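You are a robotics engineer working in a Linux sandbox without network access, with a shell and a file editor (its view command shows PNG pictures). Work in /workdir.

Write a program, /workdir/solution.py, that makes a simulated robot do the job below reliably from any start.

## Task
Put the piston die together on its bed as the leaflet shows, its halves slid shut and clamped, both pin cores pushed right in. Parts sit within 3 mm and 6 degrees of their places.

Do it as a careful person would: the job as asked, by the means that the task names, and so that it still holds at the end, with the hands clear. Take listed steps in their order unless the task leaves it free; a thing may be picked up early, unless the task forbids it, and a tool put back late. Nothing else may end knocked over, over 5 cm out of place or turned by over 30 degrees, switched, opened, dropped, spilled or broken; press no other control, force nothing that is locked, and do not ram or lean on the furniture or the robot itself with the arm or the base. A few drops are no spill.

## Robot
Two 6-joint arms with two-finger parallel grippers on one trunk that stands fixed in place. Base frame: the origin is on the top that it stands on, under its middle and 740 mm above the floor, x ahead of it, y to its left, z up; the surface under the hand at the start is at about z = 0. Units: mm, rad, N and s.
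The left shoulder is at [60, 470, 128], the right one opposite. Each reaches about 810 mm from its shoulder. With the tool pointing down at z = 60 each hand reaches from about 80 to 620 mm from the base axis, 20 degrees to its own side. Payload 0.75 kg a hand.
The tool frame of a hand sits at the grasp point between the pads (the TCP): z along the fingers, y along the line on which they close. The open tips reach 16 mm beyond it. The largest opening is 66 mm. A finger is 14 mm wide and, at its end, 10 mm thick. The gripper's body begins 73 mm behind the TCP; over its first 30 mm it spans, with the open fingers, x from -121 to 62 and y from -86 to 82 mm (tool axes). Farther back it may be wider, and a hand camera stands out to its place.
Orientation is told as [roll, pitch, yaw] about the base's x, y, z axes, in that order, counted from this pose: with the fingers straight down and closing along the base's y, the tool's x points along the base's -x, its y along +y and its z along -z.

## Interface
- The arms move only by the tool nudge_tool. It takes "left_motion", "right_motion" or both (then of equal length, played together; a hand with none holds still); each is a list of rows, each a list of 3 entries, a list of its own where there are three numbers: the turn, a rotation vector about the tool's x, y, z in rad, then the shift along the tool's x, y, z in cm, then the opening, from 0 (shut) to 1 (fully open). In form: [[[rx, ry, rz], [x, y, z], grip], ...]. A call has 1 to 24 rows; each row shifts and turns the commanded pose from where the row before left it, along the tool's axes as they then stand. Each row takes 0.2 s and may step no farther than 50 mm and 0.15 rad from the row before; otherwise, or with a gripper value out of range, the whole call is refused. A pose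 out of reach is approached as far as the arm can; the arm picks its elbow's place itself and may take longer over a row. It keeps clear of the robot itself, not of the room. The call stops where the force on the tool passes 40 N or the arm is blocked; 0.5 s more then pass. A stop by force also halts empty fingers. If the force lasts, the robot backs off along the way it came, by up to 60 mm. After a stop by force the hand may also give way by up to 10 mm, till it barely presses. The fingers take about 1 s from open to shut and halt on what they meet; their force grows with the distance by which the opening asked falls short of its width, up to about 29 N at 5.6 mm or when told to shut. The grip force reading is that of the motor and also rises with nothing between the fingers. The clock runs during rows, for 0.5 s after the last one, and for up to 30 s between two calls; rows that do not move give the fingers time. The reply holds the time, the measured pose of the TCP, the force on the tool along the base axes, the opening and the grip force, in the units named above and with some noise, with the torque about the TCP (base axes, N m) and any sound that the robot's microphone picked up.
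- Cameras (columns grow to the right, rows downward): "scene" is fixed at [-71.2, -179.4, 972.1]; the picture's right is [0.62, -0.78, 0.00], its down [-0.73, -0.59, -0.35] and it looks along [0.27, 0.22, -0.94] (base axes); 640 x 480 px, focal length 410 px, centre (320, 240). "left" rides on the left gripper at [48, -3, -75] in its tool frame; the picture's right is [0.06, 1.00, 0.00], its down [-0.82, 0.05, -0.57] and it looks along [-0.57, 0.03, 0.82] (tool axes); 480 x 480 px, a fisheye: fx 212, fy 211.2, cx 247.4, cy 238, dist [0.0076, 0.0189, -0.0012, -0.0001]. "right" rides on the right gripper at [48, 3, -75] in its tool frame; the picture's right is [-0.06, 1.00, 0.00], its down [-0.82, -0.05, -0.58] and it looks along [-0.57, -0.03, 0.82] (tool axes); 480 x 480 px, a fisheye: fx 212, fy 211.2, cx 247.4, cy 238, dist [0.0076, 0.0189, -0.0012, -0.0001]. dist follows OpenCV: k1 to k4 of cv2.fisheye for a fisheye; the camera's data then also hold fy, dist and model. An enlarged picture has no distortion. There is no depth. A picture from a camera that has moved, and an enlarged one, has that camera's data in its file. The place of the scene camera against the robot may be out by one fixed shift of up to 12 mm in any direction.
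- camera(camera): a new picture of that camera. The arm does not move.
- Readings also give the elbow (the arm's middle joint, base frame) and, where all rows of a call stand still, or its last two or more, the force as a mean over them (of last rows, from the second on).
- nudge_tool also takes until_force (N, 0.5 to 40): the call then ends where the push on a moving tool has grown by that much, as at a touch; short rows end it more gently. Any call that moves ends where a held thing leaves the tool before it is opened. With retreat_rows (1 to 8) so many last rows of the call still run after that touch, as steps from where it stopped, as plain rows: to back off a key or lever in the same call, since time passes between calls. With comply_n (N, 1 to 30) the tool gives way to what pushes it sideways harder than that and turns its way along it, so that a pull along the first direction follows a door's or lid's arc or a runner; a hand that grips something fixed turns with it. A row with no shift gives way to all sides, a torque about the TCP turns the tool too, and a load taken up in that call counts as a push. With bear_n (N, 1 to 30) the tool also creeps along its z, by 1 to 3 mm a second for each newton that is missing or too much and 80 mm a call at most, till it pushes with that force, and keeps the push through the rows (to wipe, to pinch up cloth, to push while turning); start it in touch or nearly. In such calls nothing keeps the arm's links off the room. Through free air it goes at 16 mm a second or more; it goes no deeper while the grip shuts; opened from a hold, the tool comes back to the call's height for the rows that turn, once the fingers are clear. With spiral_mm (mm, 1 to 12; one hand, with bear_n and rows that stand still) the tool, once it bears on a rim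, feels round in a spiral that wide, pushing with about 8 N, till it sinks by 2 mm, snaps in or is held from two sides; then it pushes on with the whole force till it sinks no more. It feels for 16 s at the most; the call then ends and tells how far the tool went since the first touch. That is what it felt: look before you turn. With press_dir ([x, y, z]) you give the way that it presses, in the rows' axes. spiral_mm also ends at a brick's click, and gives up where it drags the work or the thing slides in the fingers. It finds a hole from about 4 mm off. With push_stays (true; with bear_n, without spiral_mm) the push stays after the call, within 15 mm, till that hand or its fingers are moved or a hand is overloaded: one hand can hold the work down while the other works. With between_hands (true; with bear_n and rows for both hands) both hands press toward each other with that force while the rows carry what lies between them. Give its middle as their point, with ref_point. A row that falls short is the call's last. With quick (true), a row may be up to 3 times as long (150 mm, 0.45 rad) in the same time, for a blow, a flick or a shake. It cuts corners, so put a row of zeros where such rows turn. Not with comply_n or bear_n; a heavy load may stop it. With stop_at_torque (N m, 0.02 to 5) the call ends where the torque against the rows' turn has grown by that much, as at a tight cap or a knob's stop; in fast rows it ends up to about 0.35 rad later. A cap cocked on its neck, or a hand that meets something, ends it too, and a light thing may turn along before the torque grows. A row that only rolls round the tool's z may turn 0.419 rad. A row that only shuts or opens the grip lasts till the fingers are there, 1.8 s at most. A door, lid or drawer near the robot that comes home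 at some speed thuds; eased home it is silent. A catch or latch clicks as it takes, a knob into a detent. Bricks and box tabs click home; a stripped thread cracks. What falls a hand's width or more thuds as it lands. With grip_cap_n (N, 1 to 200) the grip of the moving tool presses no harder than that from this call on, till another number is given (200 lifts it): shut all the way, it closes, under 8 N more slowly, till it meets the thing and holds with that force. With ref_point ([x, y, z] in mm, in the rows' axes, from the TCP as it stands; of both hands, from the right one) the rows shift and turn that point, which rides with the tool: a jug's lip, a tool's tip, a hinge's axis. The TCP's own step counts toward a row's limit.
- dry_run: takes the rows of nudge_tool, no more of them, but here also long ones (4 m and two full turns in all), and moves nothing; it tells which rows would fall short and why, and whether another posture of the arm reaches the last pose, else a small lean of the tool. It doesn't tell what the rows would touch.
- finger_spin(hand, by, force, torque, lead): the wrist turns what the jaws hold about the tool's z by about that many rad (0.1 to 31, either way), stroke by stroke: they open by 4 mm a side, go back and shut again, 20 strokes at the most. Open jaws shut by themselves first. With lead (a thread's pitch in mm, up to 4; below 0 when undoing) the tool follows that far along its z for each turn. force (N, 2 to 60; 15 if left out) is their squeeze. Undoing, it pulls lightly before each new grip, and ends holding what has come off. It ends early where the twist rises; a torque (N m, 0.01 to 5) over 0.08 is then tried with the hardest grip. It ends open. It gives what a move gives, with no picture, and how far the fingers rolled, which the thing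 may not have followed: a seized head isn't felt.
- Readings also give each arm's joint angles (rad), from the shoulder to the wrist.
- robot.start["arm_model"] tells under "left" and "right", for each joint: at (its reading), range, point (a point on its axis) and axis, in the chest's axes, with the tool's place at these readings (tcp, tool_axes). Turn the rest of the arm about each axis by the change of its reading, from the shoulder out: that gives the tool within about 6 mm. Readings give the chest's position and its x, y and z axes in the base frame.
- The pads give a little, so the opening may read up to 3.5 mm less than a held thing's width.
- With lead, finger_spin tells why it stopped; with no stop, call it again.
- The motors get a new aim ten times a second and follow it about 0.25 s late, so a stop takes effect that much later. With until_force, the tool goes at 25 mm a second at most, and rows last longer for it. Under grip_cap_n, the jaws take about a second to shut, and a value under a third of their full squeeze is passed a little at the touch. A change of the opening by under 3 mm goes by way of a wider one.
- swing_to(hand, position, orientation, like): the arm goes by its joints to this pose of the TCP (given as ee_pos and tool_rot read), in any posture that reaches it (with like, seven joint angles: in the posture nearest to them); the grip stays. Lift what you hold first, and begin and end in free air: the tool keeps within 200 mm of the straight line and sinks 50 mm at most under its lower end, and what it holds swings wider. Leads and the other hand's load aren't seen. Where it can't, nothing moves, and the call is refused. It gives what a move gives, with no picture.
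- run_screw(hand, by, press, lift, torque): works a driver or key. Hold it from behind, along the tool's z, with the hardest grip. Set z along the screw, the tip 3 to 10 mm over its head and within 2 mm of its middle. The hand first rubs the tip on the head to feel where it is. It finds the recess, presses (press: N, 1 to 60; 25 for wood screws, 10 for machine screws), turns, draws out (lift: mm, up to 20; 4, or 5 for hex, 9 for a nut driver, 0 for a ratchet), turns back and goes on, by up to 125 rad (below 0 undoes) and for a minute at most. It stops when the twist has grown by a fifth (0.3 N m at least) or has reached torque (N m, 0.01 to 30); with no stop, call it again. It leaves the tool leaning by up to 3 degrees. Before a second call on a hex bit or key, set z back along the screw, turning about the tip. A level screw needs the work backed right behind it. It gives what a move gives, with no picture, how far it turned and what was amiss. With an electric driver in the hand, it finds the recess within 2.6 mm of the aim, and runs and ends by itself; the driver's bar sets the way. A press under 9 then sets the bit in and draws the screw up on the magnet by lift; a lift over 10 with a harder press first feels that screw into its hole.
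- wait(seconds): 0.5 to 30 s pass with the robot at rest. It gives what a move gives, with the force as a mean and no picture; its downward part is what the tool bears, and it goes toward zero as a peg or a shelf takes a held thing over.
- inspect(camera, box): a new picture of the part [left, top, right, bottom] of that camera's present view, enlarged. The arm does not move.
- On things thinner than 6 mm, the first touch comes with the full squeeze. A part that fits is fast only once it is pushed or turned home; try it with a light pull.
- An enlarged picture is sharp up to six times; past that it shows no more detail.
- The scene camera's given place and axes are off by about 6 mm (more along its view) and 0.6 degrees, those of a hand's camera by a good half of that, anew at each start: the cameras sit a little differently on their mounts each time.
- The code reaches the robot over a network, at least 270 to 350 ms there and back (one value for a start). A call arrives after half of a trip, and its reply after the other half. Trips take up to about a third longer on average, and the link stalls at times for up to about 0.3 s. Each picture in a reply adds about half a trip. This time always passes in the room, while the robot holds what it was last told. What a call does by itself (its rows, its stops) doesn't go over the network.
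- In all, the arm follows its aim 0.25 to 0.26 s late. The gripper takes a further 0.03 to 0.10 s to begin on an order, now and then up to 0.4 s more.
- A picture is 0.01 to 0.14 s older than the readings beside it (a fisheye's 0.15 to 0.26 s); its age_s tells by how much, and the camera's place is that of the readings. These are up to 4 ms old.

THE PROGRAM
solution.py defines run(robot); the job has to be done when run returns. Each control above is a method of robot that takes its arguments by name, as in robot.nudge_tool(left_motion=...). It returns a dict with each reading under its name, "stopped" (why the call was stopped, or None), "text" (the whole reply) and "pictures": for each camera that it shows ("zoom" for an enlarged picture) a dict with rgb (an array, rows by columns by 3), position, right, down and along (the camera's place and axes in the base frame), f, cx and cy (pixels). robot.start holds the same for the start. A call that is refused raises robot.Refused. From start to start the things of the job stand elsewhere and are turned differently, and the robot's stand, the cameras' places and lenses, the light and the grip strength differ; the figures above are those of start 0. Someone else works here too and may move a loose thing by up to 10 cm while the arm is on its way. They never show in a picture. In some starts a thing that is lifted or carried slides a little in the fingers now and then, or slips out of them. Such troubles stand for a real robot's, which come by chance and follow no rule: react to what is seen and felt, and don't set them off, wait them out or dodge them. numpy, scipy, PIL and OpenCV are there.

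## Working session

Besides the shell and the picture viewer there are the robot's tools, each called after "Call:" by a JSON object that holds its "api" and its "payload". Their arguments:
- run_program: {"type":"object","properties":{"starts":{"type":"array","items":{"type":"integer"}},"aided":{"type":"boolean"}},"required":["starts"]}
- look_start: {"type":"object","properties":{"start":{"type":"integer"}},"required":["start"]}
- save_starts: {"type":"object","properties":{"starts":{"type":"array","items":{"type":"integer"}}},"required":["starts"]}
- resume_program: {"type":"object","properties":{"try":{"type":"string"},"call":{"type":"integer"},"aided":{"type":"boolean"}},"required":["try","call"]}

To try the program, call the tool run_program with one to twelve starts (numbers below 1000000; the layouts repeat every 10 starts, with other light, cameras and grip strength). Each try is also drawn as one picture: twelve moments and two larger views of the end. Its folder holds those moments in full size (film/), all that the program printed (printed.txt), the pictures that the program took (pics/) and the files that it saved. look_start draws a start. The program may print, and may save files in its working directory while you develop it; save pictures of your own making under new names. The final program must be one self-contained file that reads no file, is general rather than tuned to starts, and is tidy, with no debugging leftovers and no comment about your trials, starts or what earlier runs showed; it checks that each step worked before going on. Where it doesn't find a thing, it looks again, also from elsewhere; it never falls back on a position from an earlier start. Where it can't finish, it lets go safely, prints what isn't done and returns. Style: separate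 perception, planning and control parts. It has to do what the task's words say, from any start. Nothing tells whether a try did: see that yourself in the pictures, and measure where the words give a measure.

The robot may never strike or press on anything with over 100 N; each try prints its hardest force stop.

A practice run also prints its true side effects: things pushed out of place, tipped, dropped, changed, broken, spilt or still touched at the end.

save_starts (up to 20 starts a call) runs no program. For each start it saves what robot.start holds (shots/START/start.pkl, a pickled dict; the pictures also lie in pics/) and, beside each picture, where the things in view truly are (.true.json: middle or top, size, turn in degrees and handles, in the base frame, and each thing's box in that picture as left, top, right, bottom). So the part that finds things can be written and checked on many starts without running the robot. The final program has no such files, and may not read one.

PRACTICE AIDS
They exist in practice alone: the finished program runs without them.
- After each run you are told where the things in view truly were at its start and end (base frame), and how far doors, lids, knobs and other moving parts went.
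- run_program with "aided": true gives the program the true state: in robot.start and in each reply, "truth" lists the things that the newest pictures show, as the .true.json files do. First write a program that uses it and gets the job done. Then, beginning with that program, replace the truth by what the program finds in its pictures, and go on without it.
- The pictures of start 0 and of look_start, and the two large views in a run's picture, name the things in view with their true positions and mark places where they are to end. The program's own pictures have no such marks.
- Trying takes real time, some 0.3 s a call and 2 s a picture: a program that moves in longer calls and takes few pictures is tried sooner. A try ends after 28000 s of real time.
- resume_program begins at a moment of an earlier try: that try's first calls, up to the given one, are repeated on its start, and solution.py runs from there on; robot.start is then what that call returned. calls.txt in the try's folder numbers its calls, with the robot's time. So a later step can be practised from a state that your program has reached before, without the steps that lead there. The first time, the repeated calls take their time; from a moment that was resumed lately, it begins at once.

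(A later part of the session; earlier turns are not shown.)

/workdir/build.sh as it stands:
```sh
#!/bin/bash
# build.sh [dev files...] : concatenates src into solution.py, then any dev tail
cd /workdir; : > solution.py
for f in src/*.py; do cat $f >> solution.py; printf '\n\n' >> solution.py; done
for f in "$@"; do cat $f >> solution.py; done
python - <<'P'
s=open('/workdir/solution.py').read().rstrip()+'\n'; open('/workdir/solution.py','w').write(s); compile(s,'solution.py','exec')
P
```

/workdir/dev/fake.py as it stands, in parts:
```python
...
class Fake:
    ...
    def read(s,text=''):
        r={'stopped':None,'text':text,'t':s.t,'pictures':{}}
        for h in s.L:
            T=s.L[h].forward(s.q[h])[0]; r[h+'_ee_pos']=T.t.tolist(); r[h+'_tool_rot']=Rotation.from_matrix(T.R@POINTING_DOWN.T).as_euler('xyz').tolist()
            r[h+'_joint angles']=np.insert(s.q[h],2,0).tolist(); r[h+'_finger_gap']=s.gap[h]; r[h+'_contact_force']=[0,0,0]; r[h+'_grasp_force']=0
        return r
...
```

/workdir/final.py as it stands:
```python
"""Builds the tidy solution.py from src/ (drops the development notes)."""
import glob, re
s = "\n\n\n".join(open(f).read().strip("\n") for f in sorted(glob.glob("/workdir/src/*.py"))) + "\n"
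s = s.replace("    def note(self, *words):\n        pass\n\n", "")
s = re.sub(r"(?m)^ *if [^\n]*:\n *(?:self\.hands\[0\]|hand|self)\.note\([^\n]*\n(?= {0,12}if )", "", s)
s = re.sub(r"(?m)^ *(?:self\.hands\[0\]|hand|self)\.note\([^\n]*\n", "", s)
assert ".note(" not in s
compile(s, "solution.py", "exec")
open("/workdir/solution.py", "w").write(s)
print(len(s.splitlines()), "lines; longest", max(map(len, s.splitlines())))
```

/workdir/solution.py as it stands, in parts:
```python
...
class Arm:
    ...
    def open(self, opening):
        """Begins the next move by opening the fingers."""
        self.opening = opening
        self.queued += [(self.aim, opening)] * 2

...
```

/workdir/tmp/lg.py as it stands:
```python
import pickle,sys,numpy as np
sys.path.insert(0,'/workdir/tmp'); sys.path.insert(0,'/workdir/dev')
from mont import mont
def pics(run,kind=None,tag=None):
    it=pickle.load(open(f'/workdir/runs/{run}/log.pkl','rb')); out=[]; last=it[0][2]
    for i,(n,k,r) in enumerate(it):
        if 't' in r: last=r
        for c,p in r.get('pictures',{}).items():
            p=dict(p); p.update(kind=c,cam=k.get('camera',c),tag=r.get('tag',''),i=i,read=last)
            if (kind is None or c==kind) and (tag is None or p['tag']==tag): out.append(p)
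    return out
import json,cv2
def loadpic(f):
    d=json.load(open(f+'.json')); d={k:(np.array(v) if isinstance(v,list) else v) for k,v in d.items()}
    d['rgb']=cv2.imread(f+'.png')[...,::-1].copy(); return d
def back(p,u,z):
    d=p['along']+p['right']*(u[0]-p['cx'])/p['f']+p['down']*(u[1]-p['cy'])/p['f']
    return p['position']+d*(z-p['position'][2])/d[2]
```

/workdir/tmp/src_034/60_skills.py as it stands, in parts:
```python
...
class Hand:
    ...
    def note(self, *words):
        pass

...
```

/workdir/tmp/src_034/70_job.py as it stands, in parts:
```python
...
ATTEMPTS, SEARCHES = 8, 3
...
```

```bash
cd /workdir; cat > src/00_head.py <<'P'
"""Puts the piston die together on its bed, in the leaflet's order.

Models      the shapes of the parts and of the gripper, and the arms' linkage
Perception  finds things by their colours, and fits the models to the edges in the hands' pictures
Planning    chooses a hand, a grasp and a route with room for the gripper
Control     leads the soft arms, picks parts up and feeds them in under the camera's eye
The job     takes the steps in order, checks each one, and starts it anew if it went wrong
"""
P
sed -i 's|    s = s.replace("    def note|&|' final.py
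python - <<'P'
s=open('/workdir/final.py').read()
s=s.replace('assert ".note(" not in s','s = s.replace(\'"""\\n\\n\\nimport contextlib\', \'"""\\n\\nimport contextlib\')\nassert ".note(" not in s')
open('/workdir/final.py','w').write(s)
P
python final.py; head -14 solution.py
cat > dev/unused.py <<'P'
import ast,collections
src=open('/workdir/solution.py').read(); t=ast.parse(src)
loads=collections.Counter(); 
for n in ast.walk(t):
    if isinstance(n,ast.Name) and isinstance(n.ctx,ast.Load): loads[n.id]+=1
    if isinstance(n,ast.Attribute) and isinstance(n.ctx,ast.Load): loads[n.attr]+=1
for n in ast.walk(t):
    if isinstance(n,(ast.FunctionDef,ast.ClassDef)) and not loads[n.name] and not n.name.startswith('__'): print('unused def',n.name,n.lineno)
    if isinstance(n,ast.Attribute) and isinstance(n.ctx,ast.Store) and not loads[n.attr]: print('unused attr',n.attr,n.lineno)
    if isinstance(n,(ast.Import,ast.ImportFrom)):
        for a in n.names:
            if not loads[a.asname or a.name]: print('unused import',a.name)
    if isinstance(n,ast.FunctionDef):
        l={m.id for m in ast.walk(n) if isinstance(m,ast.Name) and isinstance(m.ctx,ast.Load)}
        for m in ast.walk(n):
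            if isinstance(m,ast.Name) and isinstance(m.ctx,ast.Store) and m.id not in l and m.id!='_': print('unused local',n.name,m.id,m.lineno)
        for a in n.args.args+n.args.kwonlyargs:
            if a.arg not in l and a.arg!='self': print('unused arg',n.name,a.arg)
for n in t.body:
    if isinstance(n,ast.Assign):
        for m in ast.walk(n):
            if isinstance(m,ast.Name) and isinstance(m.ctx,ast.Store) and not loads[m.id]: print('unused global',m.id)
P
python dev/unused.py; cp solution.py tmp/final_036.py
```

```text
2437 lines; longest 118
"""Puts the piston die together on its bed, in the leaflet's order.

Models      the shapes of the parts and of the gripper, and the arms' linkage
Perception  finds things by their colours, and fits the models to the edges in the hands' pictures
Planning    chooses a hand, a grasp and a route with room for the gripper
Control     leads the soft arms, picks parts up and feeds them in under the camera's eye
The job     takes the steps in order, checks each one, and starts it anew if it went wrong
"""

import contextlib
import copy
import itertools
import math

unused def run 2435
```

Call:
{"api": "run_program", "payload": {"starts": [92,93,94,95,96,97,98,99,140,141,142,143]}}

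```text
start 92: the program ran to its end; ended at 986 s after 414 calls; force stops 0; side effects: none; picture: runs/036_start92/film.png
truly, at the start (base frame, mm): side core middle [275.0, 421.0, 28.0], turned 90.0 degrees; side core middle [275.0, 319.0, 28.0], turned -90.0 degrees; wedge core middle [275.0, 370.0, 28.0], turned -90.0 degrees; left die half middle [237.0, 210.0, 24.0], turned -60.0 degrees; die clamp middle [85.0, 176.0, 17.0], turned -121.0 degrees; pin core middle [170.0, 336.0, 15.0], turned 0.0 degrees; dowel middle [206.0, -335.0, 19.0], turned -90.0 degrees; right die half middle [295.0, -109.0, 24.0], turned -82.0 degrees; die clamp middle [132.0, 187.0, 17.0], turned -113.0 degrees; pin core middle [170.0, -236.0, 15.0], turned 180.0 degrees; dowel middle [254.0, -335.0, 19.0], turned -90.0 degrees; ring insert middle [27.0, 300.0, 5.0], turned -85.0 degrees; crown die middle [336.0, -219.0, 12.0], turned -74.0 degrees; feeder sleeve middle [37.0, -109.0, 18.0], turned -129.0 degrees; foam filter middle [1.0, -161.0, 9.0], turned -112.0 degrees; pouring cup middle [0.0, -291.0, 20.0], turned -122.0 degrees
truly, at the end (base frame, mm): left die half middle [197.0, 72.0, 46.0], turned -90.0 degrees; die clamp middle [134.0, 49.0, 67.0], turned 90.0 degrees; pin core middle [210.0, 91.0, 42.0], turned 106.0 degrees; dowel middle [239.0, 24.0, 75.0], turned -89.0 degrees; right die half middle [197.0, 28.0, 46.0], turned -90.0 degrees; die clamp middle [264.0, 50.0, 67.0], turned -89.0 degrees; pin core middle [210.0, 10.0, 42.0], turned 6.0 degrees; dowel middle [239.0, 77.0, 75.0], turned 136.0 degrees; crown die middle [215.0, 50.0, 82.0], turned -90.0 degrees; feeder sleeve middle [210.0, 51.0, 98.0], turned 179.0 degrees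; pouring cup middle [161.0, 50.0, 90.0], turned -46.0 degrees
The die is put together.

start 93: the program ran to its end; ended at 1234 s after 537 calls; force stops 0; side effects: none; picture: runs/036_start93/film.png
truly, at the start (base frame, mm): side core middle [275.0, 421.0, 28.0], turned 90.0 degrees; side core middle [275.0, 319.0, 28.0], turned -90.0 degrees; wedge core middle [275.0, 370.0, 28.0], turned -90.0 degrees; left die half middle [300.0, 192.0, 24.0], turned -117.0 degrees; die clamp middle [183.0, 204.0, 17.0], turned -98.0 degrees; pin core middle [170.0, 336.0, 15.0], turned 0.0 degrees; dowel middle [206.0, -335.0, 19.0], turned -90.0 degrees; right die half middle [219.0, -113.0, 24.0], turned -57.0 degrees; die clamp middle [1.0, 219.0, 17.0], turned -116.0 degrees; pin core middle [170.0, -236.0, 15.0], turned 180.0 degrees; dowel middle [254.0, -335.0, 19.0], turned -90.0 degrees; ring insert middle [121.0, 260.0, 5.0], turned -54.0 degrees; crown die middle [340.0, -249.0, 12.0], turned -66.0 degrees; feeder sleeve middle [49.0, -140.0, 18.0], turned -63.0 degrees; foam filter middle [99.0, -180.0, 9.0], turned -80.0 degrees; pouring cup middle [92.0, -257.0, 20.0], turned -66.0 degrees
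truly, at the end (base frame, mm): left die half middle [197.0, 73.0, 46.0], turned -91.0 degrees; die clamp middle [262.0, 49.0, 67.0], turned -92.0 degrees; pin core middle [211.0, 91.0, 42.0], turned 174.0 degrees; dowel middle [239.0, 24.0, 75.0], turned 105.0 degrees; right die half middle [197.0, 28.0, 46.0], turned -91.0 degrees; die clamp middle [134.0, 52.0, 67.0], turned 89.0 degrees; pin core middle [210.0, 10.0, 42.0], turned 75.0 degrees; dowel middle [239.0, 76.0, 75.0], turned -104.0 degrees; crown die middle [215.0, 51.0, 82.0], turned -91.0 degrees; feeder sleeve middle [210.0, 51.0, 98.0], turned -47.0 degrees; pouring cup middle [160.0, 51.0, 90.0], turned -46.0 degrees; leaflet middle [515.0, 152.0, 133.0], turned -91.0 degrees
left pin core: the pin core doesn't go in
left pin core: something keeps the fingers from the pin core
left pin core: the pin core doesn't go in
The die is put together.

start 94: the program ran to its end; ended at 1011 s after 424 calls; force stops 0; side effects: none; picture: runs/036_start94/film.png
truly, at the start (base frame, mm): side core middle [275.0, 421.0, 28.0], turned 90.0 degrees; side core middle [275.0, 319.0, 28.0], turned -90.0 degrees; wedge core middle [275.0, 370.0, 28.0], turned -90.0 degrees; left die half middle [184.0, 198.0, 24.0], turned -86.0 degrees; die clamp middle [132.0, 258.0, 17.0], turned -57.0 degrees; pin core middle [170.0, 336.0, 15.0], turned 0.0 degrees; dowel middle [206.0, -335.0, 19.0], turned -90.0 degrees; right die half middle [240.0, -150.0, 24.0], turned -82.0 degrees; die clamp middle [71.0, 179.0, 17.0], turned -84.0 degrees; pin core middle [170.0, -236.0, 15.0], turned 180.0 degrees; dowel middle [254.0, -335.0, 19.0], turned -90.0 degrees; ring insert middle [45.0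, 342.0, 5.0], turned -74.0 degrees; crown die middle [346.0, -245.0, 12.0], turned -113.0 degrees; feeder sleeve middle [78.0, -85.0, 18.0], turned -119.0 degrees; foam filter middle [64.0, -156.0, 9.0], turned -86.0 degrees; pouring cup middle [17.0, -271.0, 20.0], turned -117.0 degrees
truly, at the end (base frame, mm): left die half middle [197.0, 73.0, 46.0], turned -91.0 degrees; die clamp middle [133.0, 51.0, 67.0], turned 90.0 degrees; pin core middle [210.0, 91.0, 42.0], turned 174.0 degrees; dowel middle [240.0, 24.0, 75.0], turned 165.0 degrees; right die half middle [197.0, 28.0, 46.0], turned -90.0 degrees; die clamp middle [262.0, 50.0, 67.0], turned -91.0 degrees; pin core middle [210.0, 9.0, 42.0], turned 5.0 degrees; dowel middle [240.0, 77.0, 75.0], turned -164.0 degrees; crown die middle [215.0, 51.0, 82.0], turned -90.0 degrees; feeder sleeve middle [211.0, 50.0, 98.0], turned 154.0 degrees; foam filter middle [161.0, 51.0, 69.0], turned 96.0 degrees; pouring cup middle [160.0, 50.0, 90.0], turned -47.0 degrees; leaflet middle [470.0, 99.0, 133.0], turned -96.0 degrees
The die is put together.

start 95: the program ran to its end; ended at 893 s after 388 calls; force stops 0; side effects: none; picture: runs/036_start95/film.png
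truly, at the start (base frame, mm): side core middle [275.0, 371.0, 28.0], turned 90.0 degrees; side core middle [275.0, 269.0, 28.0], turned -90.0 degrees; wedge core middle [275.0, 320.0, 28.0], turned -90.0 degrees; left die half middle [334.0, 167.0, 24.0], turned -106.0 degrees; die clamp middle [123.0, 200.0, 17.0], turned -56.0 degrees; pin core middle [170.0, 286.0, 15.0], turned 0.0 degrees; dowel middle [206.0, -385.0, 19.0], turned -90.0 degrees; right die half middle [205.0, -201.0, 24.0], turned -97.0 degrees; die clamp middle [129.0, 146.0, 17.0], turned -63.0 degrees; pin core middle [170.0, -286.0, 15.0], turned 180.0 degrees; dowel middle [254.0, -385.0, 19.0], turned -90.0 degrees; ring insert middle [20.0, 279.0, 5.0], turned -76.0 degrees; crown die middle [340.0, -246.0, 12.0], turned -91.0 degrees; feeder sleeve middle [45.0, -88.0, 18.0], turned -59.0 degrees; foam filter middle [37.0, -261.0, 9.0], turned -91.0 degrees; pouring cup middle [95.0, -292.0, 20.0], turned -86.0 degrees
truly, at the end (base frame, mm): left die half middle [197.0, 22.0, 46.0], turned -90.0 degrees; die clamp middle [134.0, 0.0, 67.0], turned -91.0 degrees; pin core middle [211.0, 41.0, 42.0], turned 174.0 degrees; dowel middle [239.0, -26.0, 75.0], turned -164.0 degrees; right die half middle [197.0, -22.0, 46.0], turned -90.0 degrees; die clamp middle [263.0, -1.0, 67.0], turned 90.0 degrees; pin core middle [210.0, -41.0, 42.0], turned 91.0 degrees; dowel middle [239.0, 26.0, 75.0], turned 76.0 degrees; crown die middle [214.0, 1.0, 82.0], turned -91.0 degrees; feeder sleeve middle [210.0, 1.0, 98.0], turned 161.0 degrees; pouring cup middle [160.0, 1.0, 90.0], turned -97.0 degrees; leaflet middle [510.0, -131.0, 133.0], turned -89.0 degrees
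The die is put together.

start 96: the program ran to its end; ended at 1009 s after 409 calls; force stops 0; side effects: none; picture: runs/036_start96/film.png
truly, at the start (base frame, mm): side core middle [275.0, 421.0, 28.0], turned 90.0 degrees; side core middle [275.0, 319.0, 28.0], turned -90.0 degrees; wedge core middle [275.0, 370.0, 28.0], turned -90.0 degrees; left die half middle [169.0, 210.0, 24.0], turned -117.0 degrees; die clamp middle [81.0, 109.0, 17.0], turned -116.0 degrees; pin core middle [170.0, 336.0, 15.0], turned 0.0 degrees; dowel middle [206.0, -335.0, 19.0], turned -90.0 degrees; right die half middle [193.0, -116.0, 24.0], turned -51.0 degrees; die clamp middle [12.0, 235.0, 17.0], turned -93.0 degrees; pin core middle [170.0, -236.0, 15.0], turned 180.0 degrees; dowel middle [254.0, -335.0, 19.0], turned -90.0 degrees; ring insert middle [67.0, 321.0, 5.0], turned -58.0 degrees; crown die middle [357.0, -198.0, 12.0], turned -107.0 degrees; feeder sleeve middle [57.0, -68.0, 18.0], turned -106.0 degrees; foam filter middle [59.0, -183.0, 9.0], turned -72.0 degrees; pouring cup middle [96.0, -291.0, 20.0], turned -110.0 degrees
truly, at the end (base frame, mm): left die half middle [197.0, 72.0, 46.0], turned -90.0 degrees; die clamp middle [262.0, 50.0, 67.0], turned -91.0 degrees; pin core middle [210.0, 91.0, 42.0], turned 174.0 degrees; dowel middle [239.0, 25.0, 75.0], turned -134.0 degrees; right die half middle [197.0, 28.0, 46.0], turned -90.0 degrees; die clamp middle [134.0, 50.0, 67.0], turned 90.0 degrees; pin core middle [210.0, 10.0, 42.0], turned 6.0 degrees; dowel middle [240.0, 77.0, 75.0], turned -147.0 degrees; crown die middle [215.0, 51.0, 82.0], turned -90.0 degrees; feeder sleeve middle [211.0, 51.0, 98.0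], turned 137.0 degrees; pouring cup middle [160.0, 50.0, 90.0], turned -30.0 degrees; leaflet middle [457.0, 128.0, 133.0], turned -103.0 degrees
ring insert: the ring insert slipped out of the fingers
The die is put together.

start 97: the program ran to its end; ended at 986 s after 413 calls; force stops 0; side effects: none; picture: runs/036_start97/film.png
truly, at the start (base frame, mm): side core middle [275.0, 321.0, 28.0], turned 90.0 degrees; side core middle [275.0, 219.0, 28.0], turned -90.0 degrees; wedge core middle [275.0, 270.0, 28.0], turned -90.0 degrees; left die half middle [324.0, 134.0, 24.0], turned -102.0 degrees; die clamp middle [34.0, 119.0, 17.0], turned -114.0 degrees; pin core middle [170.0, 236.0, 15.0], turned 0.0 degrees; dowel middle [206.0, -435.0, 19.0], turned -90.0 degrees; right die half middle [338.0, -133.0, 24.0], turned -129.0 degrees; die clamp middle [142.0, 152.0, 17.0], turned -88.0 degrees; pin core middle [170.0, -336.0, 15.0], turned 180.0 degrees; dowel middle [254.0, -435.0, 19.0], turned -90.0 degrees; ring insert middle [44.0, 246.0, 5.0], turned -100.0 degrees; crown die middle [358.0, -320.0, 12.0], turned -61.0 degrees; feeder sleeve middle [-13.0, -93.0, 18.0], turned -66.0 degrees; foam filter middle [140.0, -176.0, 9.0], turned -122.0 degrees; pouring cup middle [12.0, -313.0, 20.0], turned -96.0 degrees
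truly, at the end (base frame, mm): left die half middle [197.0, -27.0, 46.0], turned -90.0 degrees; die clamp middle [134.0, -49.0, 67.0], turned 90.0 degrees; pin core middle [211.0, -8.0, 42.0], turned 174.0 degrees; dowel middle [240.0, -75.0, 75.0], turned 90.0 degrees; right die half middle [197.0, -72.0, 46.0], turned -90.0 degrees; die clamp middle [260.0, -50.0, 67.0], turned -90.0 degrees; pin core middle [210.0, -90.0, 42.0], turned 89.0 degrees; dowel middle [240.0, -23.0, 75.0], turned 104.0 degrees; crown die middle [216.0, -49.0, 82.0], turned -90.0 degrees; feeder sleeve middle [211.0, -48.0, 98.0], turned -34.0 degrees; pouring cup middle [160.0, -49.0, 90.0], turned 40.0 degrees; leaflet middle [546.0, -109.0, 133.0], turned -90.0 degrees
left half: the left half slipped out of the fingers
The die is put together.

start 98: the program ran to its end; ended at 866 s after 385 calls; force stops 0; side effects: none; picture: runs/036_start98/film.png
truly, at the start (base frame, mm): side core middle [275.0, 321.0, 28.0], turned 90.0 degrees; side core middle [275.0, 219.0, 28.0], turned -90.0 degrees; wedge core middle [275.0, 270.0, 28.0], turned -90.0 degrees; left die half middle [294.0, 112.0, 24.0], turned -114.0 degrees; die clamp middle [153.0, 97.0, 17.0], turned -103.0 degrees; pin core middle [170.0, 236.0, 15.0], turned 0.0 degrees; dowel middle [206.0, -435.0, 19.0], turned -90.0 degrees; right die half middle [307.0, -226.0, 24.0], turned -85.0 degrees; die clamp middle [66.0, 196.0, 17.0], turned -78.0 degrees; pin core middle [170.0, -336.0, 15.0], turned 180.0 degrees; dowel middle [254.0, -435.0, 19.0], turned -90.0 degrees; ring insert middle [54.0, 287.0, 5.0], turned -64.0 degrees; crown die middle [268.0, -312.0, 12.0], turned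 -89.0 degrees; feeder sleeve middle [116.0, -161.0, 18.0], turned -113.0 degrees; foam filter middle [-1.0, -204.0, 9.0], turned -109.0 degrees; pouring cup middle [159.0, -253.0, 20.0], turned -99.0 degrees
truly, at the end (base frame, mm): side core middle [210.0, -38.0, 35.0], turned 90.0 degrees; side core middle [210.0, -62.0, 35.0], turned -90.0 degrees; wedge core middle [210.0, -50.0, 35.0], turned 90.0 degrees; left die half middle [197.0, -28.0, 46.0], turned -90.0 degrees; die clamp middle [262.0, -51.0, 67.0], turned 89.0 degrees; pin core middle [210.0, -10.0, 42.0], turned 173.0 degrees; dowel middle [206.0, -435.0, 19.0], turned -90.0 degrees; right die half middle [197.0, -72.0, 46.0], turned -90.0 degrees; die clamp middle [133.0, -50.0, 67.0], turned 90.0 degrees; pin core middle [170.0, -336.0, 15.0], turned 180.0 degrees; dowel middle [254.0, -435.0, 19.0], turned -90.0 degrees; ring insert middle [54.0, 287.0, 5.0], turned -64.0 degrees; crown die middle [268.0, -312.0, 12.0], turned -89.0 degrees; feeder sleeve middle [116.0, -161.0, 18.0], turned -113.0 degrees; foam filter middle [-1.0, -204.0, 9.0], turned -109.0 degrees; pouring cup middle [159.0, -253.0, 20.0], turned -99.0 degrees
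left side core: the side core slipped out of the fingers
right pin core: no grasp reaches the pin core
right pin core: no grasp reaches the pin core
right pin core: no grasp reaches the pin core
right pin core: no grasp reaches the pin core
right pin core: no grasp reaches the pin core
right pin core: no grasp reaches the pin core
right pin core: no grasp reaches the pin core
right pin core: no grasp reaches the pin core
Not done: right pin core, ring insert, left dowel, right dowel, foam filter, crown die, pouring cup, feeder sleeve

start 99: the program ran to its end; ended at 945 s after 406 calls; force stops 0; side effects: none; picture: runs/036_start99/film.png
truly, at the start (base frame, mm): side core middle [275.0, 371.0, 28.0], turned 90.0 degrees; side core middle [275.0, 269.0, 28.0], turned -90.0 degrees; wedge core middle [275.0, 320.0, 28.0], turned -90.0 degrees; left die half middle [181.0, 186.0, 24.0], turned -81.0 degrees; die clamp middle [11.0, 130.0, 17.0], turned -71.0 degrees; pin core middle [170.0, 286.0, 15.0], turned 0.0 degrees; dowel middle [206.0, -385.0, 19.0], turned -90.0 degrees; right die half middle [211.0, -169.0, 24.0], turned -81.0 degrees; die clamp middle [89.0, 276.0, 17.0], turned -67.0 degrees; pin core middle [170.0, -286.0, 15.0], turned 180.0 degrees; dowel middle [254.0, -385.0, 19.0], turned -90.0 degrees; ring insert middle [14.0, 276.0, 5.0], turned -119.0 degrees; crown die middle [316.0, -291.0, 12.0], turned -115.0 degrees; feeder sleeve middle [70.0, -37.0, 18.0], turned -101.0 degrees; foam filter middle [75.0, -228.0, 9.0], turned -90.0 degrees; pouring cup middle [11.0, -238.0, 20.0], turned -77.0 degrees
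truly, at the end (base frame, mm): left die half middle [197.0, 22.0, 46.0], turned -90.0 degrees; die clamp middle [262.0, 0.0, 67.0], turned 90.0 degrees; pin core middle [210.0, 40.0, 42.0], turned 174.0 degrees; dowel middle [239.0, -26.0, 75.0], turned 120.0 degrees; right die half middle [197.0, -22.0, 46.0], turned -90.0 degrees; die clamp middle [134.0, 1.0, 67.0], turned 89.0 degrees; pin core middle [210.0, -41.0, 42.0], turned 81.0 degrees; dowel middle [239.0, 26.0, 75.0], turned 165.0 degrees; crown die middle [215.0, 1.0, 82.0], turned -90.0 degrees; feeder sleeve middle [210.0, 0.0, 98.0], turned 85.0 degrees; pouring cup middle [160.0, 1.0, 90.0], turned -76.0 degrees; leaflet middle [504.0, 91.0, 133.0], turned -97.0 degrees
The die is put together.

start 140: the program ran to its end; ended at 1037 s after 421 calls; force stops 0; side effects: none; picture: runs/036_start140/film.png
truly, at the start (base frame, mm): side core middle [275.0, 421.0, 28.0], turned 90.0 degrees; side core middle [275.0, 319.0, 28.0], turned -90.0 degrees; wedge core middle [275.0, 370.0, 28.0], turned -90.0 degrees; left die half middle [235.0, 186.0, 24.0], turned -103.0 degrees; die clamp middle [69.0, 140.0, 17.0], turned -73.0 degrees; pin core middle [170.0, 336.0, 15.0], turned 0.0 degrees; dowel middle [206.0, -335.0, 19.0], turned -90.0 degrees; right die half middle [268.0, -100.0, 24.0], turned -106.0 degrees; die clamp middle [108.0, 283.0, 17.0], turned -94.0 degrees; pin core middle [170.0, -236.0, 15.0], turned 180.0 degrees; dowel middle [254.0, -335.0, 19.0], turned -90.0 degrees; ring insert middle [32.0, 334.0, 5.0], turned -81.0 degrees; crown die middle [368.0, -226.0, 12.0], turned -96.0 degrees; pouring cup middle [41.0, -274.0, 20.0], turned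 -121.0 degrees; leaflet middle [509.0, 110.0, 133.0], turned -83.0 degrees
truly, at the end (base frame, mm): left die half middle [197.0, 72.0, 46.0], turned -90.0 degrees; die clamp middle [262.0, 49.0, 67.0], turned -90.0 degrees; pin core middle [210.0, 90.0, 42.0], turned 174.0 degrees; dowel middle [239.0, 24.0, 75.0], turned -180.0 degrees; right die half middle [197.0, 28.0, 46.0], turned -90.0 degrees; die clamp middle [135.0, 50.0, 67.0], turned 89.0 degrees; pin core middle [210.0, 10.0, 42.0], turned 6.0 degrees; dowel middle [240.0, 76.0, 75.0], turned 135.0 degrees; crown die middle [215.0, 51.0, 82.0], turned -91.0 degrees; feeder sleeve middle [210.0, 51.0, 98.0], turned -111.0 degrees; pouring cup middle [161.0, 49.0, 90.0], turned -49.0 degrees; leaflet middle [509.0, 110.0, 133.0], turned -83.0 degrees
left side core: the side core slipped out of the fingers
The die is put together.

start 141: the program ran to its end; ended at 1019 s after 383 calls; force stops 0; side effects: die pin on the floor; picture: runs/036_start141/film.png
truly, at the start (base frame, mm): side core middle [275.0, 371.0, 28.0], turned 90.0 degrees; side core middle [275.0, 269.0, 28.0], turned -90.0 degrees; wedge core middle [275.0, 320.0, 28.0], turned -90.0 degrees; left die half middle [304.0, 185.0, 24.0], turned -96.0 degrees; die clamp middle [52.0, 81.0, 17.0], turned -101.0 degrees; pin core middle [170.0, 286.0, 15.0], turned 0.0 degrees; dowel middle [206.0, -385.0, 19.0], turned -90.0 degrees; right die half middle [333.0, -164.0, 24.0], turned -102.0 degrees; die clamp middle [-8.0, 141.0, 17.0], turned -90.0 degrees; pin core middle [170.0, -286.0, 15.0], turned 180.0 degrees; dowel middle [254.0, -385.0, 19.0], turned -90.0 degrees; ring insert middle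 [103.0, 224.0, 5.0], turned -122.0 degrees; crown die middle [355.0, -307.0, 12.0], turned -54.0 degrees; feeder sleeve middle [26.0, -114.0, 18.0], turned -111.0 degrees; foam filter middle [130.0, -162.0, 9.0], turned -69.0 degrees; pouring cup middle [14.0, -309.0, 20.0], turned -88.0 degrees
truly, at the end (base frame, mm): side core middle [210.0, 12.0, 35.0], turned 90.0 degrees; side core middle [210.0, -12.0, 35.0], turned -90.0 degrees; wedge core middle [210.0, 0.0, 35.0], turned 90.0 degrees; left die half middle [197.0, 22.0, 46.0], turned -90.0 degrees; die clamp middle [261.0, 0.0, 67.0], turned -91.0 degrees; pin core middle [210.0, 40.0, 42.0], turned 172.0 degrees; dowel middle [206.0, -385.0, 19.0], turned -90.0 degrees; right die half middle [197.0, -22.0, 46.0], turned -90.0 degrees; die clamp middle [134.0, 0.0, 67.0], turned 89.0 degrees; pin core middle [-51.0, -196.0, -730.0], turned -38.0 degrees; dowel middle [254.0, -385.0, 19.0], turned -90.0 degrees; ring insert middle [103.0, 224.0, 5.0], turned -122.0 degrees; crown die middle [355.0, -307.0, 12.0], turned -54.0 degrees; feeder sleeve middle [26.0, -114.0, 18.0], turned -111.0 degrees; foam filter middle [130.0, -162.0, 9.0], turned -69.0 degrees; pouring cup middle [14.0, -309.0, 20.0], turned -88.0 degrees
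right side core: the side core slipped out of the fingers
right half: the right half isn't where it was
right pin core: the pin core slipped out of the fingers
right pin core: the pin core isn't to be seen
right pin core: the pin core isn't to be seen
right pin core: the pin core isn't to be seen
right pin core: the pin core isn't to be seen
right pin core: the pin core isn't to be seen
right pin core: the pin core isn't to be seen
right pin core: the pin core isn't to be seen
Not done: right pin core, ring insert, left dowel, right dowel, foam filter, crown die, pouring cup, feeder sleeve

start 142: the program ran to its end; ended at 1038 s after 433 calls; force stops 0; side effects: none; picture: runs/036_start142/film.png
truly, at the start (base frame, mm): side core middle [275.0, 421.0, 28.0], turned 90.0 degrees; side core middle [275.0, 319.0, 28.0], turned -90.0 degrees; wedge core middle [275.0, 370.0, 28.0], turned -90.0 degrees; left die half middle [237.0, 210.0, 24.0], turned -60.0 degrees; die clamp middle [85.0, 176.0, 17.0], turned -121.0 degrees; pin core middle [170.0, 336.0, 15.0], turned 0.0 degrees; dowel middle [206.0, -335.0, 19.0], turned -90.0 degrees; right die half middle [295.0, -109.0, 24.0], turned -82.0 degrees; die clamp middle [132.0, 187.0, 17.0], turned -113.0 degrees; pin core middle [170.0, -236.0, 15.0], turned 180.0 degrees; dowel middle [254.0, -335.0, 19.0], turned -90.0 degrees; ring insert middle [27.0, 300.0, 5.0], turned -85.0 degrees; crown die middle [336.0, -219.0, 12.0], turned -74.0 degrees; feeder sleeve middle [37.0, -109.0, 18.0], turned -129.0 degrees; foam filter middle [1.0, -161.0, 9.0], turned -112.0 degrees; pouring cup middle [0.0, -291.0, 20.0], turned -122.0 degrees
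truly, at the end (base frame, mm): left die half middle [197.0, 72.0, 46.0], turned -90.0 degrees; die clamp middle [134.0, 50.0, 67.0], turned 90.0 degrees; pin core middle [210.0, 90.0, 42.0], turned 174.0 degrees; dowel middle [239.0, 24.0, 75.0], turned 75.0 degrees; right die half middle [197.0, 28.0, 46.0], turned -90.0 degrees; die clamp middle [262.0, 49.0, 67.0], turned -90.0 degrees; pin core middle [210.0, 9.0, 42.0], turned 105.0 degrees; dowel middle [239.0, 76.0, 75.0], turned -134.0 degrees; crown die middle [215.0, 50.0, 82.0], turned -90.0 degrees; feeder sleeve middle [211.0, 50.0, 98.0], turned -161.0 degrees; pouring cup middle [160.0, 50.0, 90.0], turned -51.0 degrees
left dowel: the dowel isn't where it was
The die is put together.

start 143: the program ran to its end; ended at 934 s after 403 calls; force stops 0; side effects: none; picture: runs/036_start143/film.png
truly, at the start (base frame, mm): side core middle [275.0, 421.0, 28.0], turned 90.0 degrees; side core middle [275.0, 319.0, 28.0], turned -90.0 degrees; wedge core middle [275.0, 370.0, 28.0], turned -90.0 degrees; left die half middle [300.0, 192.0, 24.0], turned -117.0 degrees; die clamp middle [183.0, 204.0, 17.0], turned -98.0 degrees; pin core middle [170.0, 336.0, 15.0], turned 0.0 degrees; dowel middle [206.0, -335.0, 19.0], turned -90.0 degrees; right die half middle [219.0, -113.0, 24.0], turned -57.0 degrees; die clamp middle [1.0, 219.0, 17.0], turned -116.0 degrees; pin core middle [170.0, -236.0, 15.0], turned 180.0 degrees; dowel middle [254.0, -335.0, 19.0], turned -90.0 degrees; ring insert middle [121.0, 260.0, 5.0], turned -54.0 degrees; crown die middle [340.0, -249.0, 12.0], turned -66.0 degrees; feeder sleeve middle [49.0, -140.0, 18.0], turned -63.0 degrees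; foam filter middle [99.0, -180.0, 9.0], turned -80.0 degrees; pouring cup middle [92.0, -257.0, 20.0], turned -66.0 degrees
truly, at the end (base frame, mm): left die half middle [197.0, 72.0, 46.0], turned -90.0 degrees; die clamp middle [261.0, 49.0, 67.0], turned -90.0 degrees; pin core middle [210.0, 91.0, 42.0], turned 84.0 degrees; dowel middle [239.0, 24.0, 75.0], turned 180.0 degrees; right die half middle [197.0, 28.0, 46.0], turned -90.0 degrees; die clamp middle [134.0, 50.0, 67.0], turned 89.0 degrees; pin core middle [210.0, 9.0, 42.0], turned 82.0 degrees; dowel middle [239.0, 76.0, 75.0], turned -120.0 degrees; crown die middle [215.0, 50.0, 82.0], turned -90.0 degrees; feeder sleeve middle [211.0, 50.0, 98.0], turned 11.0 degrees; pouring cup middle [160.0, 49.0, 90.0], turned 6.0 degrees; leaflet middle [515.0, 152.0, 133.0], turned -91.0 degrees
The die is put together.
```

```bash
cd /workdir; ls runs/036_start98; ls runs/036_start98/pics | wc -l; sed -n '215,385p' runs/036_start98/calls.txt | cut -c1-150 | awk 'NR<60'
```

```text
calls.txt
film
film.png
pics
printed.txt
solution.py
180
215 496.1 s inspect
216 498.8 s nudge_tool
217 500.2 s nudge_tool
218 500.6 s inspect
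219 506.8 s nudge_tool
220 508.0 s nudge_tool
221 508.3 s camera
222 509.3 s inspect
223 512.3 s nudge_tool
224 512.6 s inspect
225 514.9 s nudge_tool
226 515.2 s inspect
227 517.5 s nudge_tool
228 517.8 s inspect
229 520.5 s nudge_tool
230 522.7 s nudge_tool
231 524.9 s nudge_tool
232 526.9 s nudge_tool
233 530.4 s nudge_tool
234 530.7 s inspect
235 537.3 s nudge_tool
236 537.8 s dry_run
237 539.2 s dry_run
238 559.5 s dry_run
239 560.1 s dry_run
240 560.8 s dry_run
241 561.4 s dry_run
242 562.0 s dry_run
243 562.7 s dry_run
244 569.2 s dry_run
245 569.7 s dry_run
246 571.5 s dry_run
247 572.1 s dry_run
248 572.7 s dry_run
249 573.3 s dry_run
250 574.0 s dry_run
251 574.6 s dry_run
252 575.9 s dry_run
253 579.2 s nudge_tool
254 579.5 s camera
255 582.6 s dry_run
256 583.9 s dry_run
257 605.6 s dry_run
258 606.2 s dry_run
259 606.8 s dry_run
260 607.4 s dry_run
261 608.0 s dry_run
262 608.7 s dry_run
263 614.8 s dry_run
264 615.3 s dry_run
265 617.2 s dry_run
266 617.7 s dry_run
267 618.3 s dry_run
268 618.9 s dry_run
269 619.4 s dry_run
270 620.0 s dry_run
271 621.1 s dry_run
272 623.7 s nudge_tool
273 624.0 s camera
```

View /workdir/runs/036_start98/film.png

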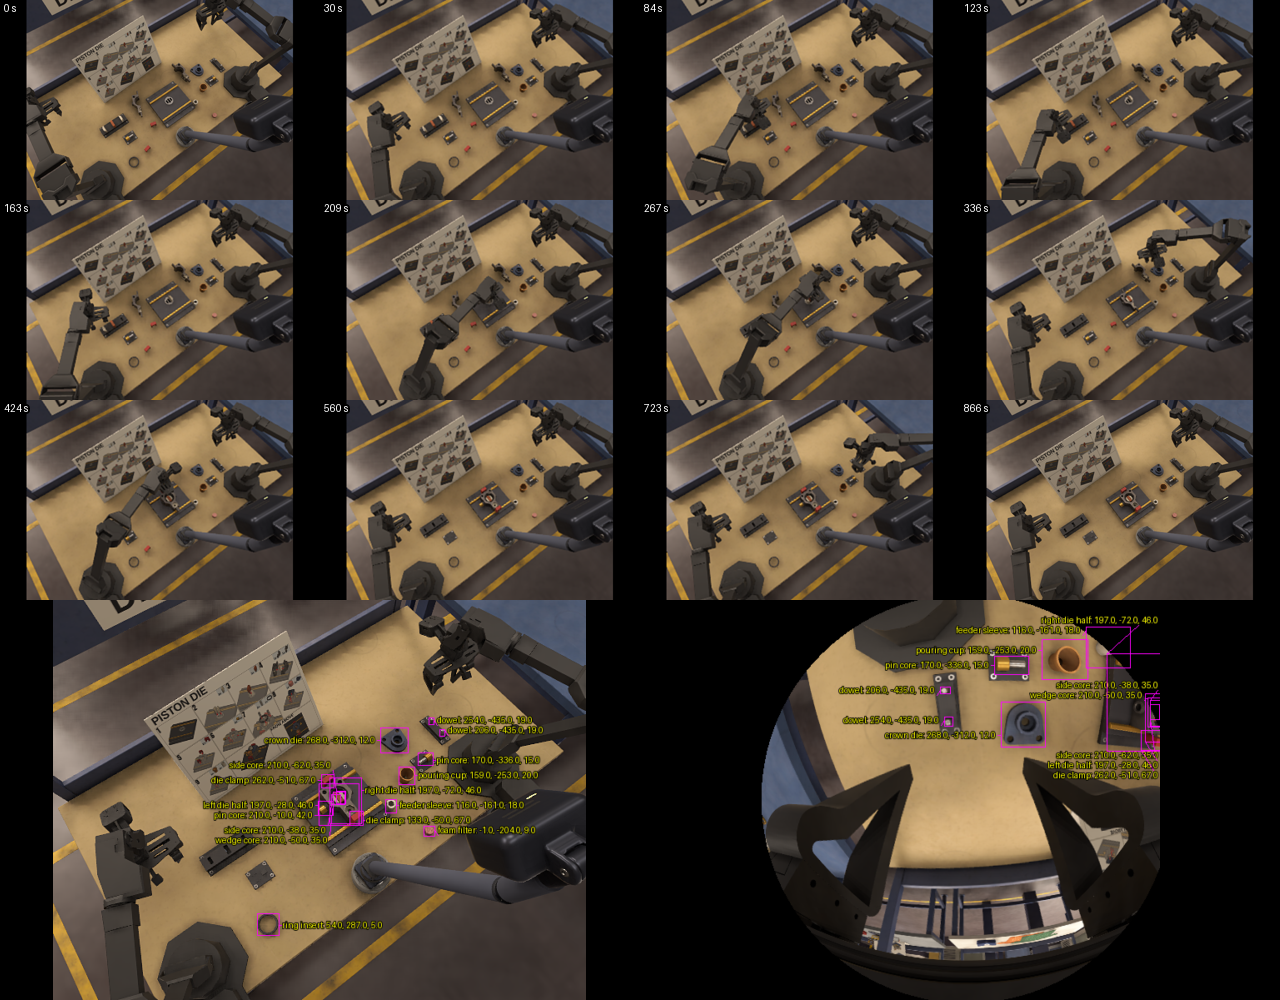

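```bash
cd /workdir; cat dev/tools.py | head -40; cat > tmp/dry.py <<'P'
import sys,pickle,glob,collections
for run in sys.argv[1:]:
  for d in sorted(glob.glob(f'/workdir/runs/{run}_start*')):
    try: items=pickle.load(open(d+'/log.pkl','rb'))
    except Exception as e: continue
    for i,(n,k,r) in enumerate(items):
        if n=='dry_run' and 'fall short' in r['text']:
            print(d[-11:],i,r.get('tag'),list(k)[0][:5],len(list(k.values())[0]),r['text'][:260].replace('\n',' | '))
P
python tmp/dry.py 031 034 | head -50
```

```text
import sys,glob,inspect as _i
sys.path.insert(0,'/workdir/tmp')
from lg import pics,loadpic,mont
np.set_printoptions(precision=2,suppress=True,linewidth=170)
def campose(d):
    R=np.array([d['right'],d['down'],d['along']]).T; u,_,v=np.linalg.svd(R); return Pose(d['position'],u@v)
def overlay(ps,scale=1,crop=None):
    im=np.ascontiguousarray(cv2.resize(ps.picture.rgb,None,fx=scale,fy=scale,interpolation=cv2.INTER_CUBIC))
    hit=((ps.trust>0.1)&(np.abs(ps.misses())<1.3)).any(1) if hasattr(ps,'trust') and len(ps) else np.zeros(len(ps),bool)
    for u,h in zip(ps.pixels(),hit):
        x,y=np.rint((u+.5)*scale-.5).astype(int); im[max(y,0):y+(2 if scale>1 else 1),max(x,0):x+(2 if scale>1 else 1)]=(0,255,0) if h else (255,0,255)
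    if crop: im=im[crop[1]*scale:crop[3]*scale,crop[0]*scale:crop[2]*scale]
    return im
def aim(picture,camera,bodies,reach):
    ps=EdgePoints(picture,camera,bodies); sh=best_shift(ps,reach); c=ps.pixels().mean(0)
    a,b=picture.rays([c,c+sh]); camera.pose=Pose(camera.pose.t,camera.pose.R@turn(np.cross(b,a))); return sh
class Shape:
    def __init__(s,fn,free=None,fixed=(),**kw):
        s.fn=fn; s.p={k:float(v.default) for k,v in _i.signature(fn).parameters.items()}; s.p.update(kw); s.p0=dict(s.p)
        s.free=[k for k in (free if free is not None else s.p) if k not in fixed]; s.users=[]; s.build()
    def build(s):
        s.mesh=Mesh(s.fn(**s.p))
        for b in s.users: b.mesh=s.mesh
    def body(s,pl,**k): b=Body(s.mesh,pl,**k); s.users.append(b); return b
def shapefit(views,shapes,reaches=(6,4,3,3),spacing=4,sig=2.0):
    for reach in reaches:
        sets=[EdgePoints(*v,spacing) for v in views]; sets=[p for p in sets if len(p)]
        for p in sets: p.search(reach)
        D={}
        for s in shapes:
            for k in s.free:
                m=Mesh(s.fn(**{**s.p,k:s.p[k]+.002}))
                D[s,k]=(m.points-s.mesh.points)/.002 if m.points.shape==s.mesh.points.shape else print('topology',k) or s.mesh.points*0
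        keys=list(D); delta=np.zeros(len(keys)); dl=[]
        for p in sets:
            d=np.zeros((len(keys),len(p),3))
            for j,(s,k) in enumerate(keys):
                for n,b in enumerate(p.bodies):
                    if b in s.users:
                        o=p.owner==n; e=s.mesh.edges[p.edge[o]]; f=p.fraction[o][:,None]; d[j,o]=D[s,k][e[:,0]]*(1-f)+D[s,k][e[:,1]]*f
```

```bash
cd /workdir; cat > dev/opts.py <<'P'
SKIP=(); GO_ON=False; DROPS=(); ATTEMPTS=2
P
cat > tmp/dry.py <<'P'
import sys,pickle,glob,collections
for run in sys.argv[1:]:
  for d in sorted(glob.glob(f'/workdir/runs/{run}_start*')):
    try: items=pickle.load(open(d+'/log.pkl','rb'))
    except Exception as e: print(d,'no log'); continue
    c=collections.Counter()
    for i,(n,k,r) in enumerate(items):
        if n=='dry_run':
            c['fall short' in r['text']]+=1
            if 'fall short' in r['text'] and c[True]<4: print(d[-11:],i,r.get('tag'),list(k)[0][:5],len(list(k.values())[0]),r['text'][:400].replace('\n',' | '))
    print(d[-11:],dict(c))
P
python tmp/dry.py 031 034 035| cut -c1-420 | head -70; grep -h -A1 "== 8" runs/03[14]_start?[78]/trace.txt
```

```text
031_start50 {False: 16}
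031_start51 {False: 16}
031_start52 {False: 18}
031_start53 {False: 21}
031_start54 {False: 16}
031_start55 {False: 18}
031_start56 {False: 16}
031_start57 {False: 16}
031_start58 {False: 18}
031_start59 {False: 16}
031_start60 {False: 20}
031_start67 {False: 16}
034_start80 {False: 21}
034_start81 {False: 16}
034_start82 {False: 16}
034_start83 {False: 19}
034_start84 {False: 16}
034_start85 {False: 16}
034_start86 {False: 55}
034_start87 {False: 16}
034_start88 {False: 16}
034_start89 {False: 20}
034_start90 {False: 16}
034_start91 {False: 18}
035_start70 {False: 25}
035_start71 {False: 20}
035_start72 {False: 59}
035_start73 {False: 20}
035_start74 {False: 31}
035_start75 {False: 31}
035_start77 {False: 29}
035_start78 {False: 32}
035_start79 {False: 18}
== 8 right pin core at call 196 t=434 wall=520 cpu=64
  [198] grasp right 47.65 10.24 [ 0.05 -0.98  0.18] [-0.01 -0.99  0.17]
--
== 8 right pin core at call 232 t=504 wall=604 cpu=69
  [234] grasp right 13.11 0.81 [ 0.06 -1.    0.01] [ 0.02 -1.    0.  ]
--
== 8 right pin core at call 198 t=448 wall=545 cpu=66
  [200] grasp right 49.05 9.88 [ 0.03 -0.98  0.17] [-0.02 -0.99  0.17]
--
== 8 right pin core at call 213 t=486 wall=777 cpu=91
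  [215] grasp right 8.74 21.20 0.47 0.00 right pin core
--
== 8 right pin core at call 201 t=457 wall=750 cpu=99
  [203] grasp right 8.73 21.20 0.26 0.00 right pin core
```

```bash
cd /workdir; cat > dev/opts.py <<'P'
SKIP=(0,1,2,5,6,9,10,11,12,13,14,15); GO_ON=False; DROPS=(); ATTEMPTS=2
P
./build.sh dev/log.py dev/trace.py; cat runs/036_start141/calls.txt | sed -n '255,300p' | tr '\n' ';'; ls runs/036_start141/pics | tail -80 | tr '\n' ' '
```

```text
255 601.2 s dry_run;256 604.5 s nudge_tool;257 604.9 s camera;258 610.5 s dry_run;259 614.0 s nudge_tool;260 614.4 s camera;261 619.7 s dry_run;262 624.1 s nudge_tool;263 624.4 s camera;264 629.6 s dry_run;265 635.4 s nudge_tool;266 635.8 s camera;267 641.9 s dry_run;268 647.1 s nudge_tool;269 647.4 s camera;270 656.6 s nudge_tool;271 657.0 s dry_run;272 661.5 s nudge_tool;273 661.9 s camera;274 667.2 s dry_run;275 671.4 s nudge_tool;276 671.7 s camera;277 676.4 s dry_run;278 680.0 s nudge_tool;279 680.3 s camera;280 684.9 s dry_run;281 688.4 s nudge_tool;282 688.7 s camera;283 693.4 s dry_run;284 697.7 s nudge_tool;285 698.1 s camera;286 702.5 s dry_run;287 706.0 s nudge_tool;288 706.4 s camera;289 713.9 s nudge_tool;290 714.4 s dry_run;291 717.9 s nudge_tool;292 718.2 s camera;293 723.4 s dry_run;294 727.8 s nudge_tool;295 728.2 s camera;296 733.1 s dry_run;297 737.4 s nudge_tool;298 737.9 s camera;299 742.2 s dry_run;300 745.3 s nudge_tool;299_right.json 299_right.png 302_right.json 302_right.png 305_right.json 305_right.png 309_right.json 309_right.png 313_left.json 313_left.png 316_left.json 316_left.png 319_left.json 319_left.png 323_left.json 323_left.png 326_left.json 326_left.png 329_left.json 329_left.png 333_right.json 333_right.png 337_right.json 337_right.png 340_right.json 340_right.png 343_right.json 343_right.png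 346_right.json 346_right.png 350_right.json 350_right.png 353_right.json 353_right.png 356_right.json 356_right.png 359_right.json 359_right.png 364_left.json 364_left.png 367_left.json 367_left.png 370_left.json 370_left.png 373_left.json 373_left.png 376_left.json 376_left.png 380_left.json 380_left.png 384_right.json 384_right.png 387_right.json 387_right.png 390_right.json 390_right.png 393_right.json 393_right.png 397_right.json 397_right.png 400_right.json 400_right.png 403_right.json 403_right.png 406_right.json 406_right.png 410_right.json 410_right.png 414_left.json 414_left.png 417_left.json 417_left.png 420_left.json 420_left.png 423_left.json 423_left.png 427_left.json 427_left.png 430_left.json 430_left.png 
```

Call:
{"api": "run_program", "payload": {"starts": [98]}}

```text
start 98: the program ran to its end; ended at 284 s after 114 calls; force stops 0; side effects: none; picture: runs/037_start98/film.png
truly, at the start (base frame, mm): side core middle [275.0, 321.0, 28.0], turned 90.0 degrees; side core middle [275.0, 219.0, 28.0], turned -90.0 degrees; wedge core middle [275.0, 270.0, 28.0], turned -90.0 degrees; left die half middle [294.0, 112.0, 24.0], turned -114.0 degrees; die clamp middle [153.0, 97.0, 17.0], turned -103.0 degrees; pin core middle [170.0, 236.0, 15.0], turned 0.0 degrees; dowel middle [206.0, -435.0, 19.0], turned -90.0 degrees; right die half middle [307.0, -226.0, 24.0], turned -85.0 degrees; die clamp middle [66.0, 196.0, 17.0], turned -78.0 degrees; pin core middle [170.0, -336.0, 15.0], turned 180.0 degrees; dowel middle [254.0, -435.0, 19.0], turned -90.0 degrees; ring insert middle [54.0, 287.0, 5.0], turned -64.0 degrees; crown die middle [268.0, -312.0, 12.0], turned -89.0 degrees; feeder sleeve middle [116.0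, -161.0, 18.0], turned -113.0 degrees; foam filter middle [-1.0, -204.0, 9.0], turned -109.0 degrees; pouring cup middle [159.0, -253.0, 20.0], turned -99.0 degrees
truly, at the end (base frame, mm): side core middle [275.0, 321.0, 28.0], turned 90.0 degrees; side core middle [275.0, 219.0, 28.0], turned -90.0 degrees; wedge core middle [275.0, 270.0, 28.0], turned -90.0 degrees; left die half middle [197.0, -28.0, 46.0], turned -90.0 degrees; die clamp middle [153.0, 97.0, 17.0], turned -103.0 degrees; pin core middle [210.0, -10.0, 42.0], turned 173.0 degrees; dowel middle [206.0, -435.0, 19.0], turned -90.0 degrees; right die half middle [196.0, -73.0, 46.0], turned -90.0 degrees; die clamp middle [66.0, 196.0, 17.0], turned -78.0 degrees; pin core middle [359.0, -106.0, 10.0], turned -23.0 degrees; dowel middle [254.0, -435.0, 19.0], turned -90.0 degrees; ring insert middle [54.0, 287.0, 5.0], turned -64.0 degrees; crown die middle [268.0, -312.0, 12.0], turned -89.0 degrees; feeder sleeve middle [116.0, -161.0, 18.0], turned -113.0 degrees; foam filter middle [-1.0, -204.0, 9.0], turned -109.0 degrees; pouring cup middle [159.0, -253.0, 20.0], turned -99.0 degrees
8:FAIL77
```

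```bash
cd /workdir; sed -n '/== 8/,$p' runs/037_start98/trace.txt; python tmp/dry.py 037; python - <<'P'
import pickle
items=pickle.load(open('/workdir/runs/037_start98/log.pkl','rb'))
for i,(n,k,r) in enumerate(items):
    if n=='dry_run' and i>70: print(i,list(k)[0],len(list(k.values())[0]),r['text'][:500].replace('\n',' | '))
P
```

```text
== 8 right pin core at call 82 t=202 wall=181 cpu=54
  [89] grasp right 1.74 21.20 0.27 0.00 [ 360.  -196.    10.8   90. ]
  [94] at grasp [ 0.57  0.68 -0.06]
  [96] held True  [-0.02  0.1   0.02] [-0.36  1.06  1.07] 20.9
  [98] !! stopped in row 19 (right hand): the held thing left the tool; the commanded pose is now the measured one None right joints allow a turn about the tool's z of: [0.698, -5.411] | stopped in row 19 (right hand): the held thing left the tool; the commanded pose is now the measured one
right pin core: the pin core slipped out of the fingers
  [102] glimpsed pin core [ 360.95 -195.43   10.8 ] 90.00 86.68
  [106] found pin core [ 361.34 -195.47   10.8 ] 89.98 89.83
  [107] grasp right 8.92 21.20 0.02 0.00 right pin core
  [111] look failed
right pin core: the pin core isn't where it was
Not done: right pin core, ring insert, left dowel, right dowel, foam filter, crown die, pouring cup, feeder sleeve
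end 284.3 247.83929681777954 {'swing_to': 1.1, 'nudge_tool': 104.0, 'camera': 22.6, 'dry_run': 17.6, 'inspect': 30.6}
037_start98 84 right pin core right 18 right hand would fall short: row 10 (row 10: the arm would meet the robot's body; short by 9.0 mm and 0.0 rad; another posture of the arm reaches the last pose)
037_start98 85 right pin core right 18 right hand would fall short: row 9, 10 (row 9: the arm would meet the robot's body; short by 7.0 mm and 0.0 rad; another posture of the arm reaches the last pose)
037_start98 86 right pin core right 21 right hand would fall short: row 10 (row 10: the arm would meet the robot's body; short by 9.0 mm and 0.0 rad; another posture of the arm reaches the last pose)
037_start98 {False: 7, True: 5}
84 right_motion 18 right hand would fall short: row 10 (row 10: the arm would meet the robot's body; short by 9.0 mm and 0.0 rad; another posture of the arm reaches the last pose)
85 right_motion 18 right hand would fall short: row 9, 10 (row 9: the arm would meet the robot's body; short by 7.0 mm and 0.0 rad; another posture of the arm reaches the last pose)
86 right_motion 21 right hand would fall short: row 10 (row 10: the arm would meet the robot's body; short by 9.0 mm and 0.0 rad; another posture of the arm reaches the last pose)
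87 right_motion 23 right hand would fall short: row 10 (row 10: the arm would meet the robot's body; short by 9.0 mm and 0.0 rad; another posture of the arm reaches the last pose)
88 right_motion 19 right hand would fall short: row 7 (row 7: the arm would meet the robot's body; short by 4.0 mm and 0.0 rad; another posture of the arm reaches the last pose)
89 right_motion 18 every row is in reach
100 right_motion 20 every row is in reach
103 right_motion 6 every row is in reach
107 right_motion 19 every row is in reach
```

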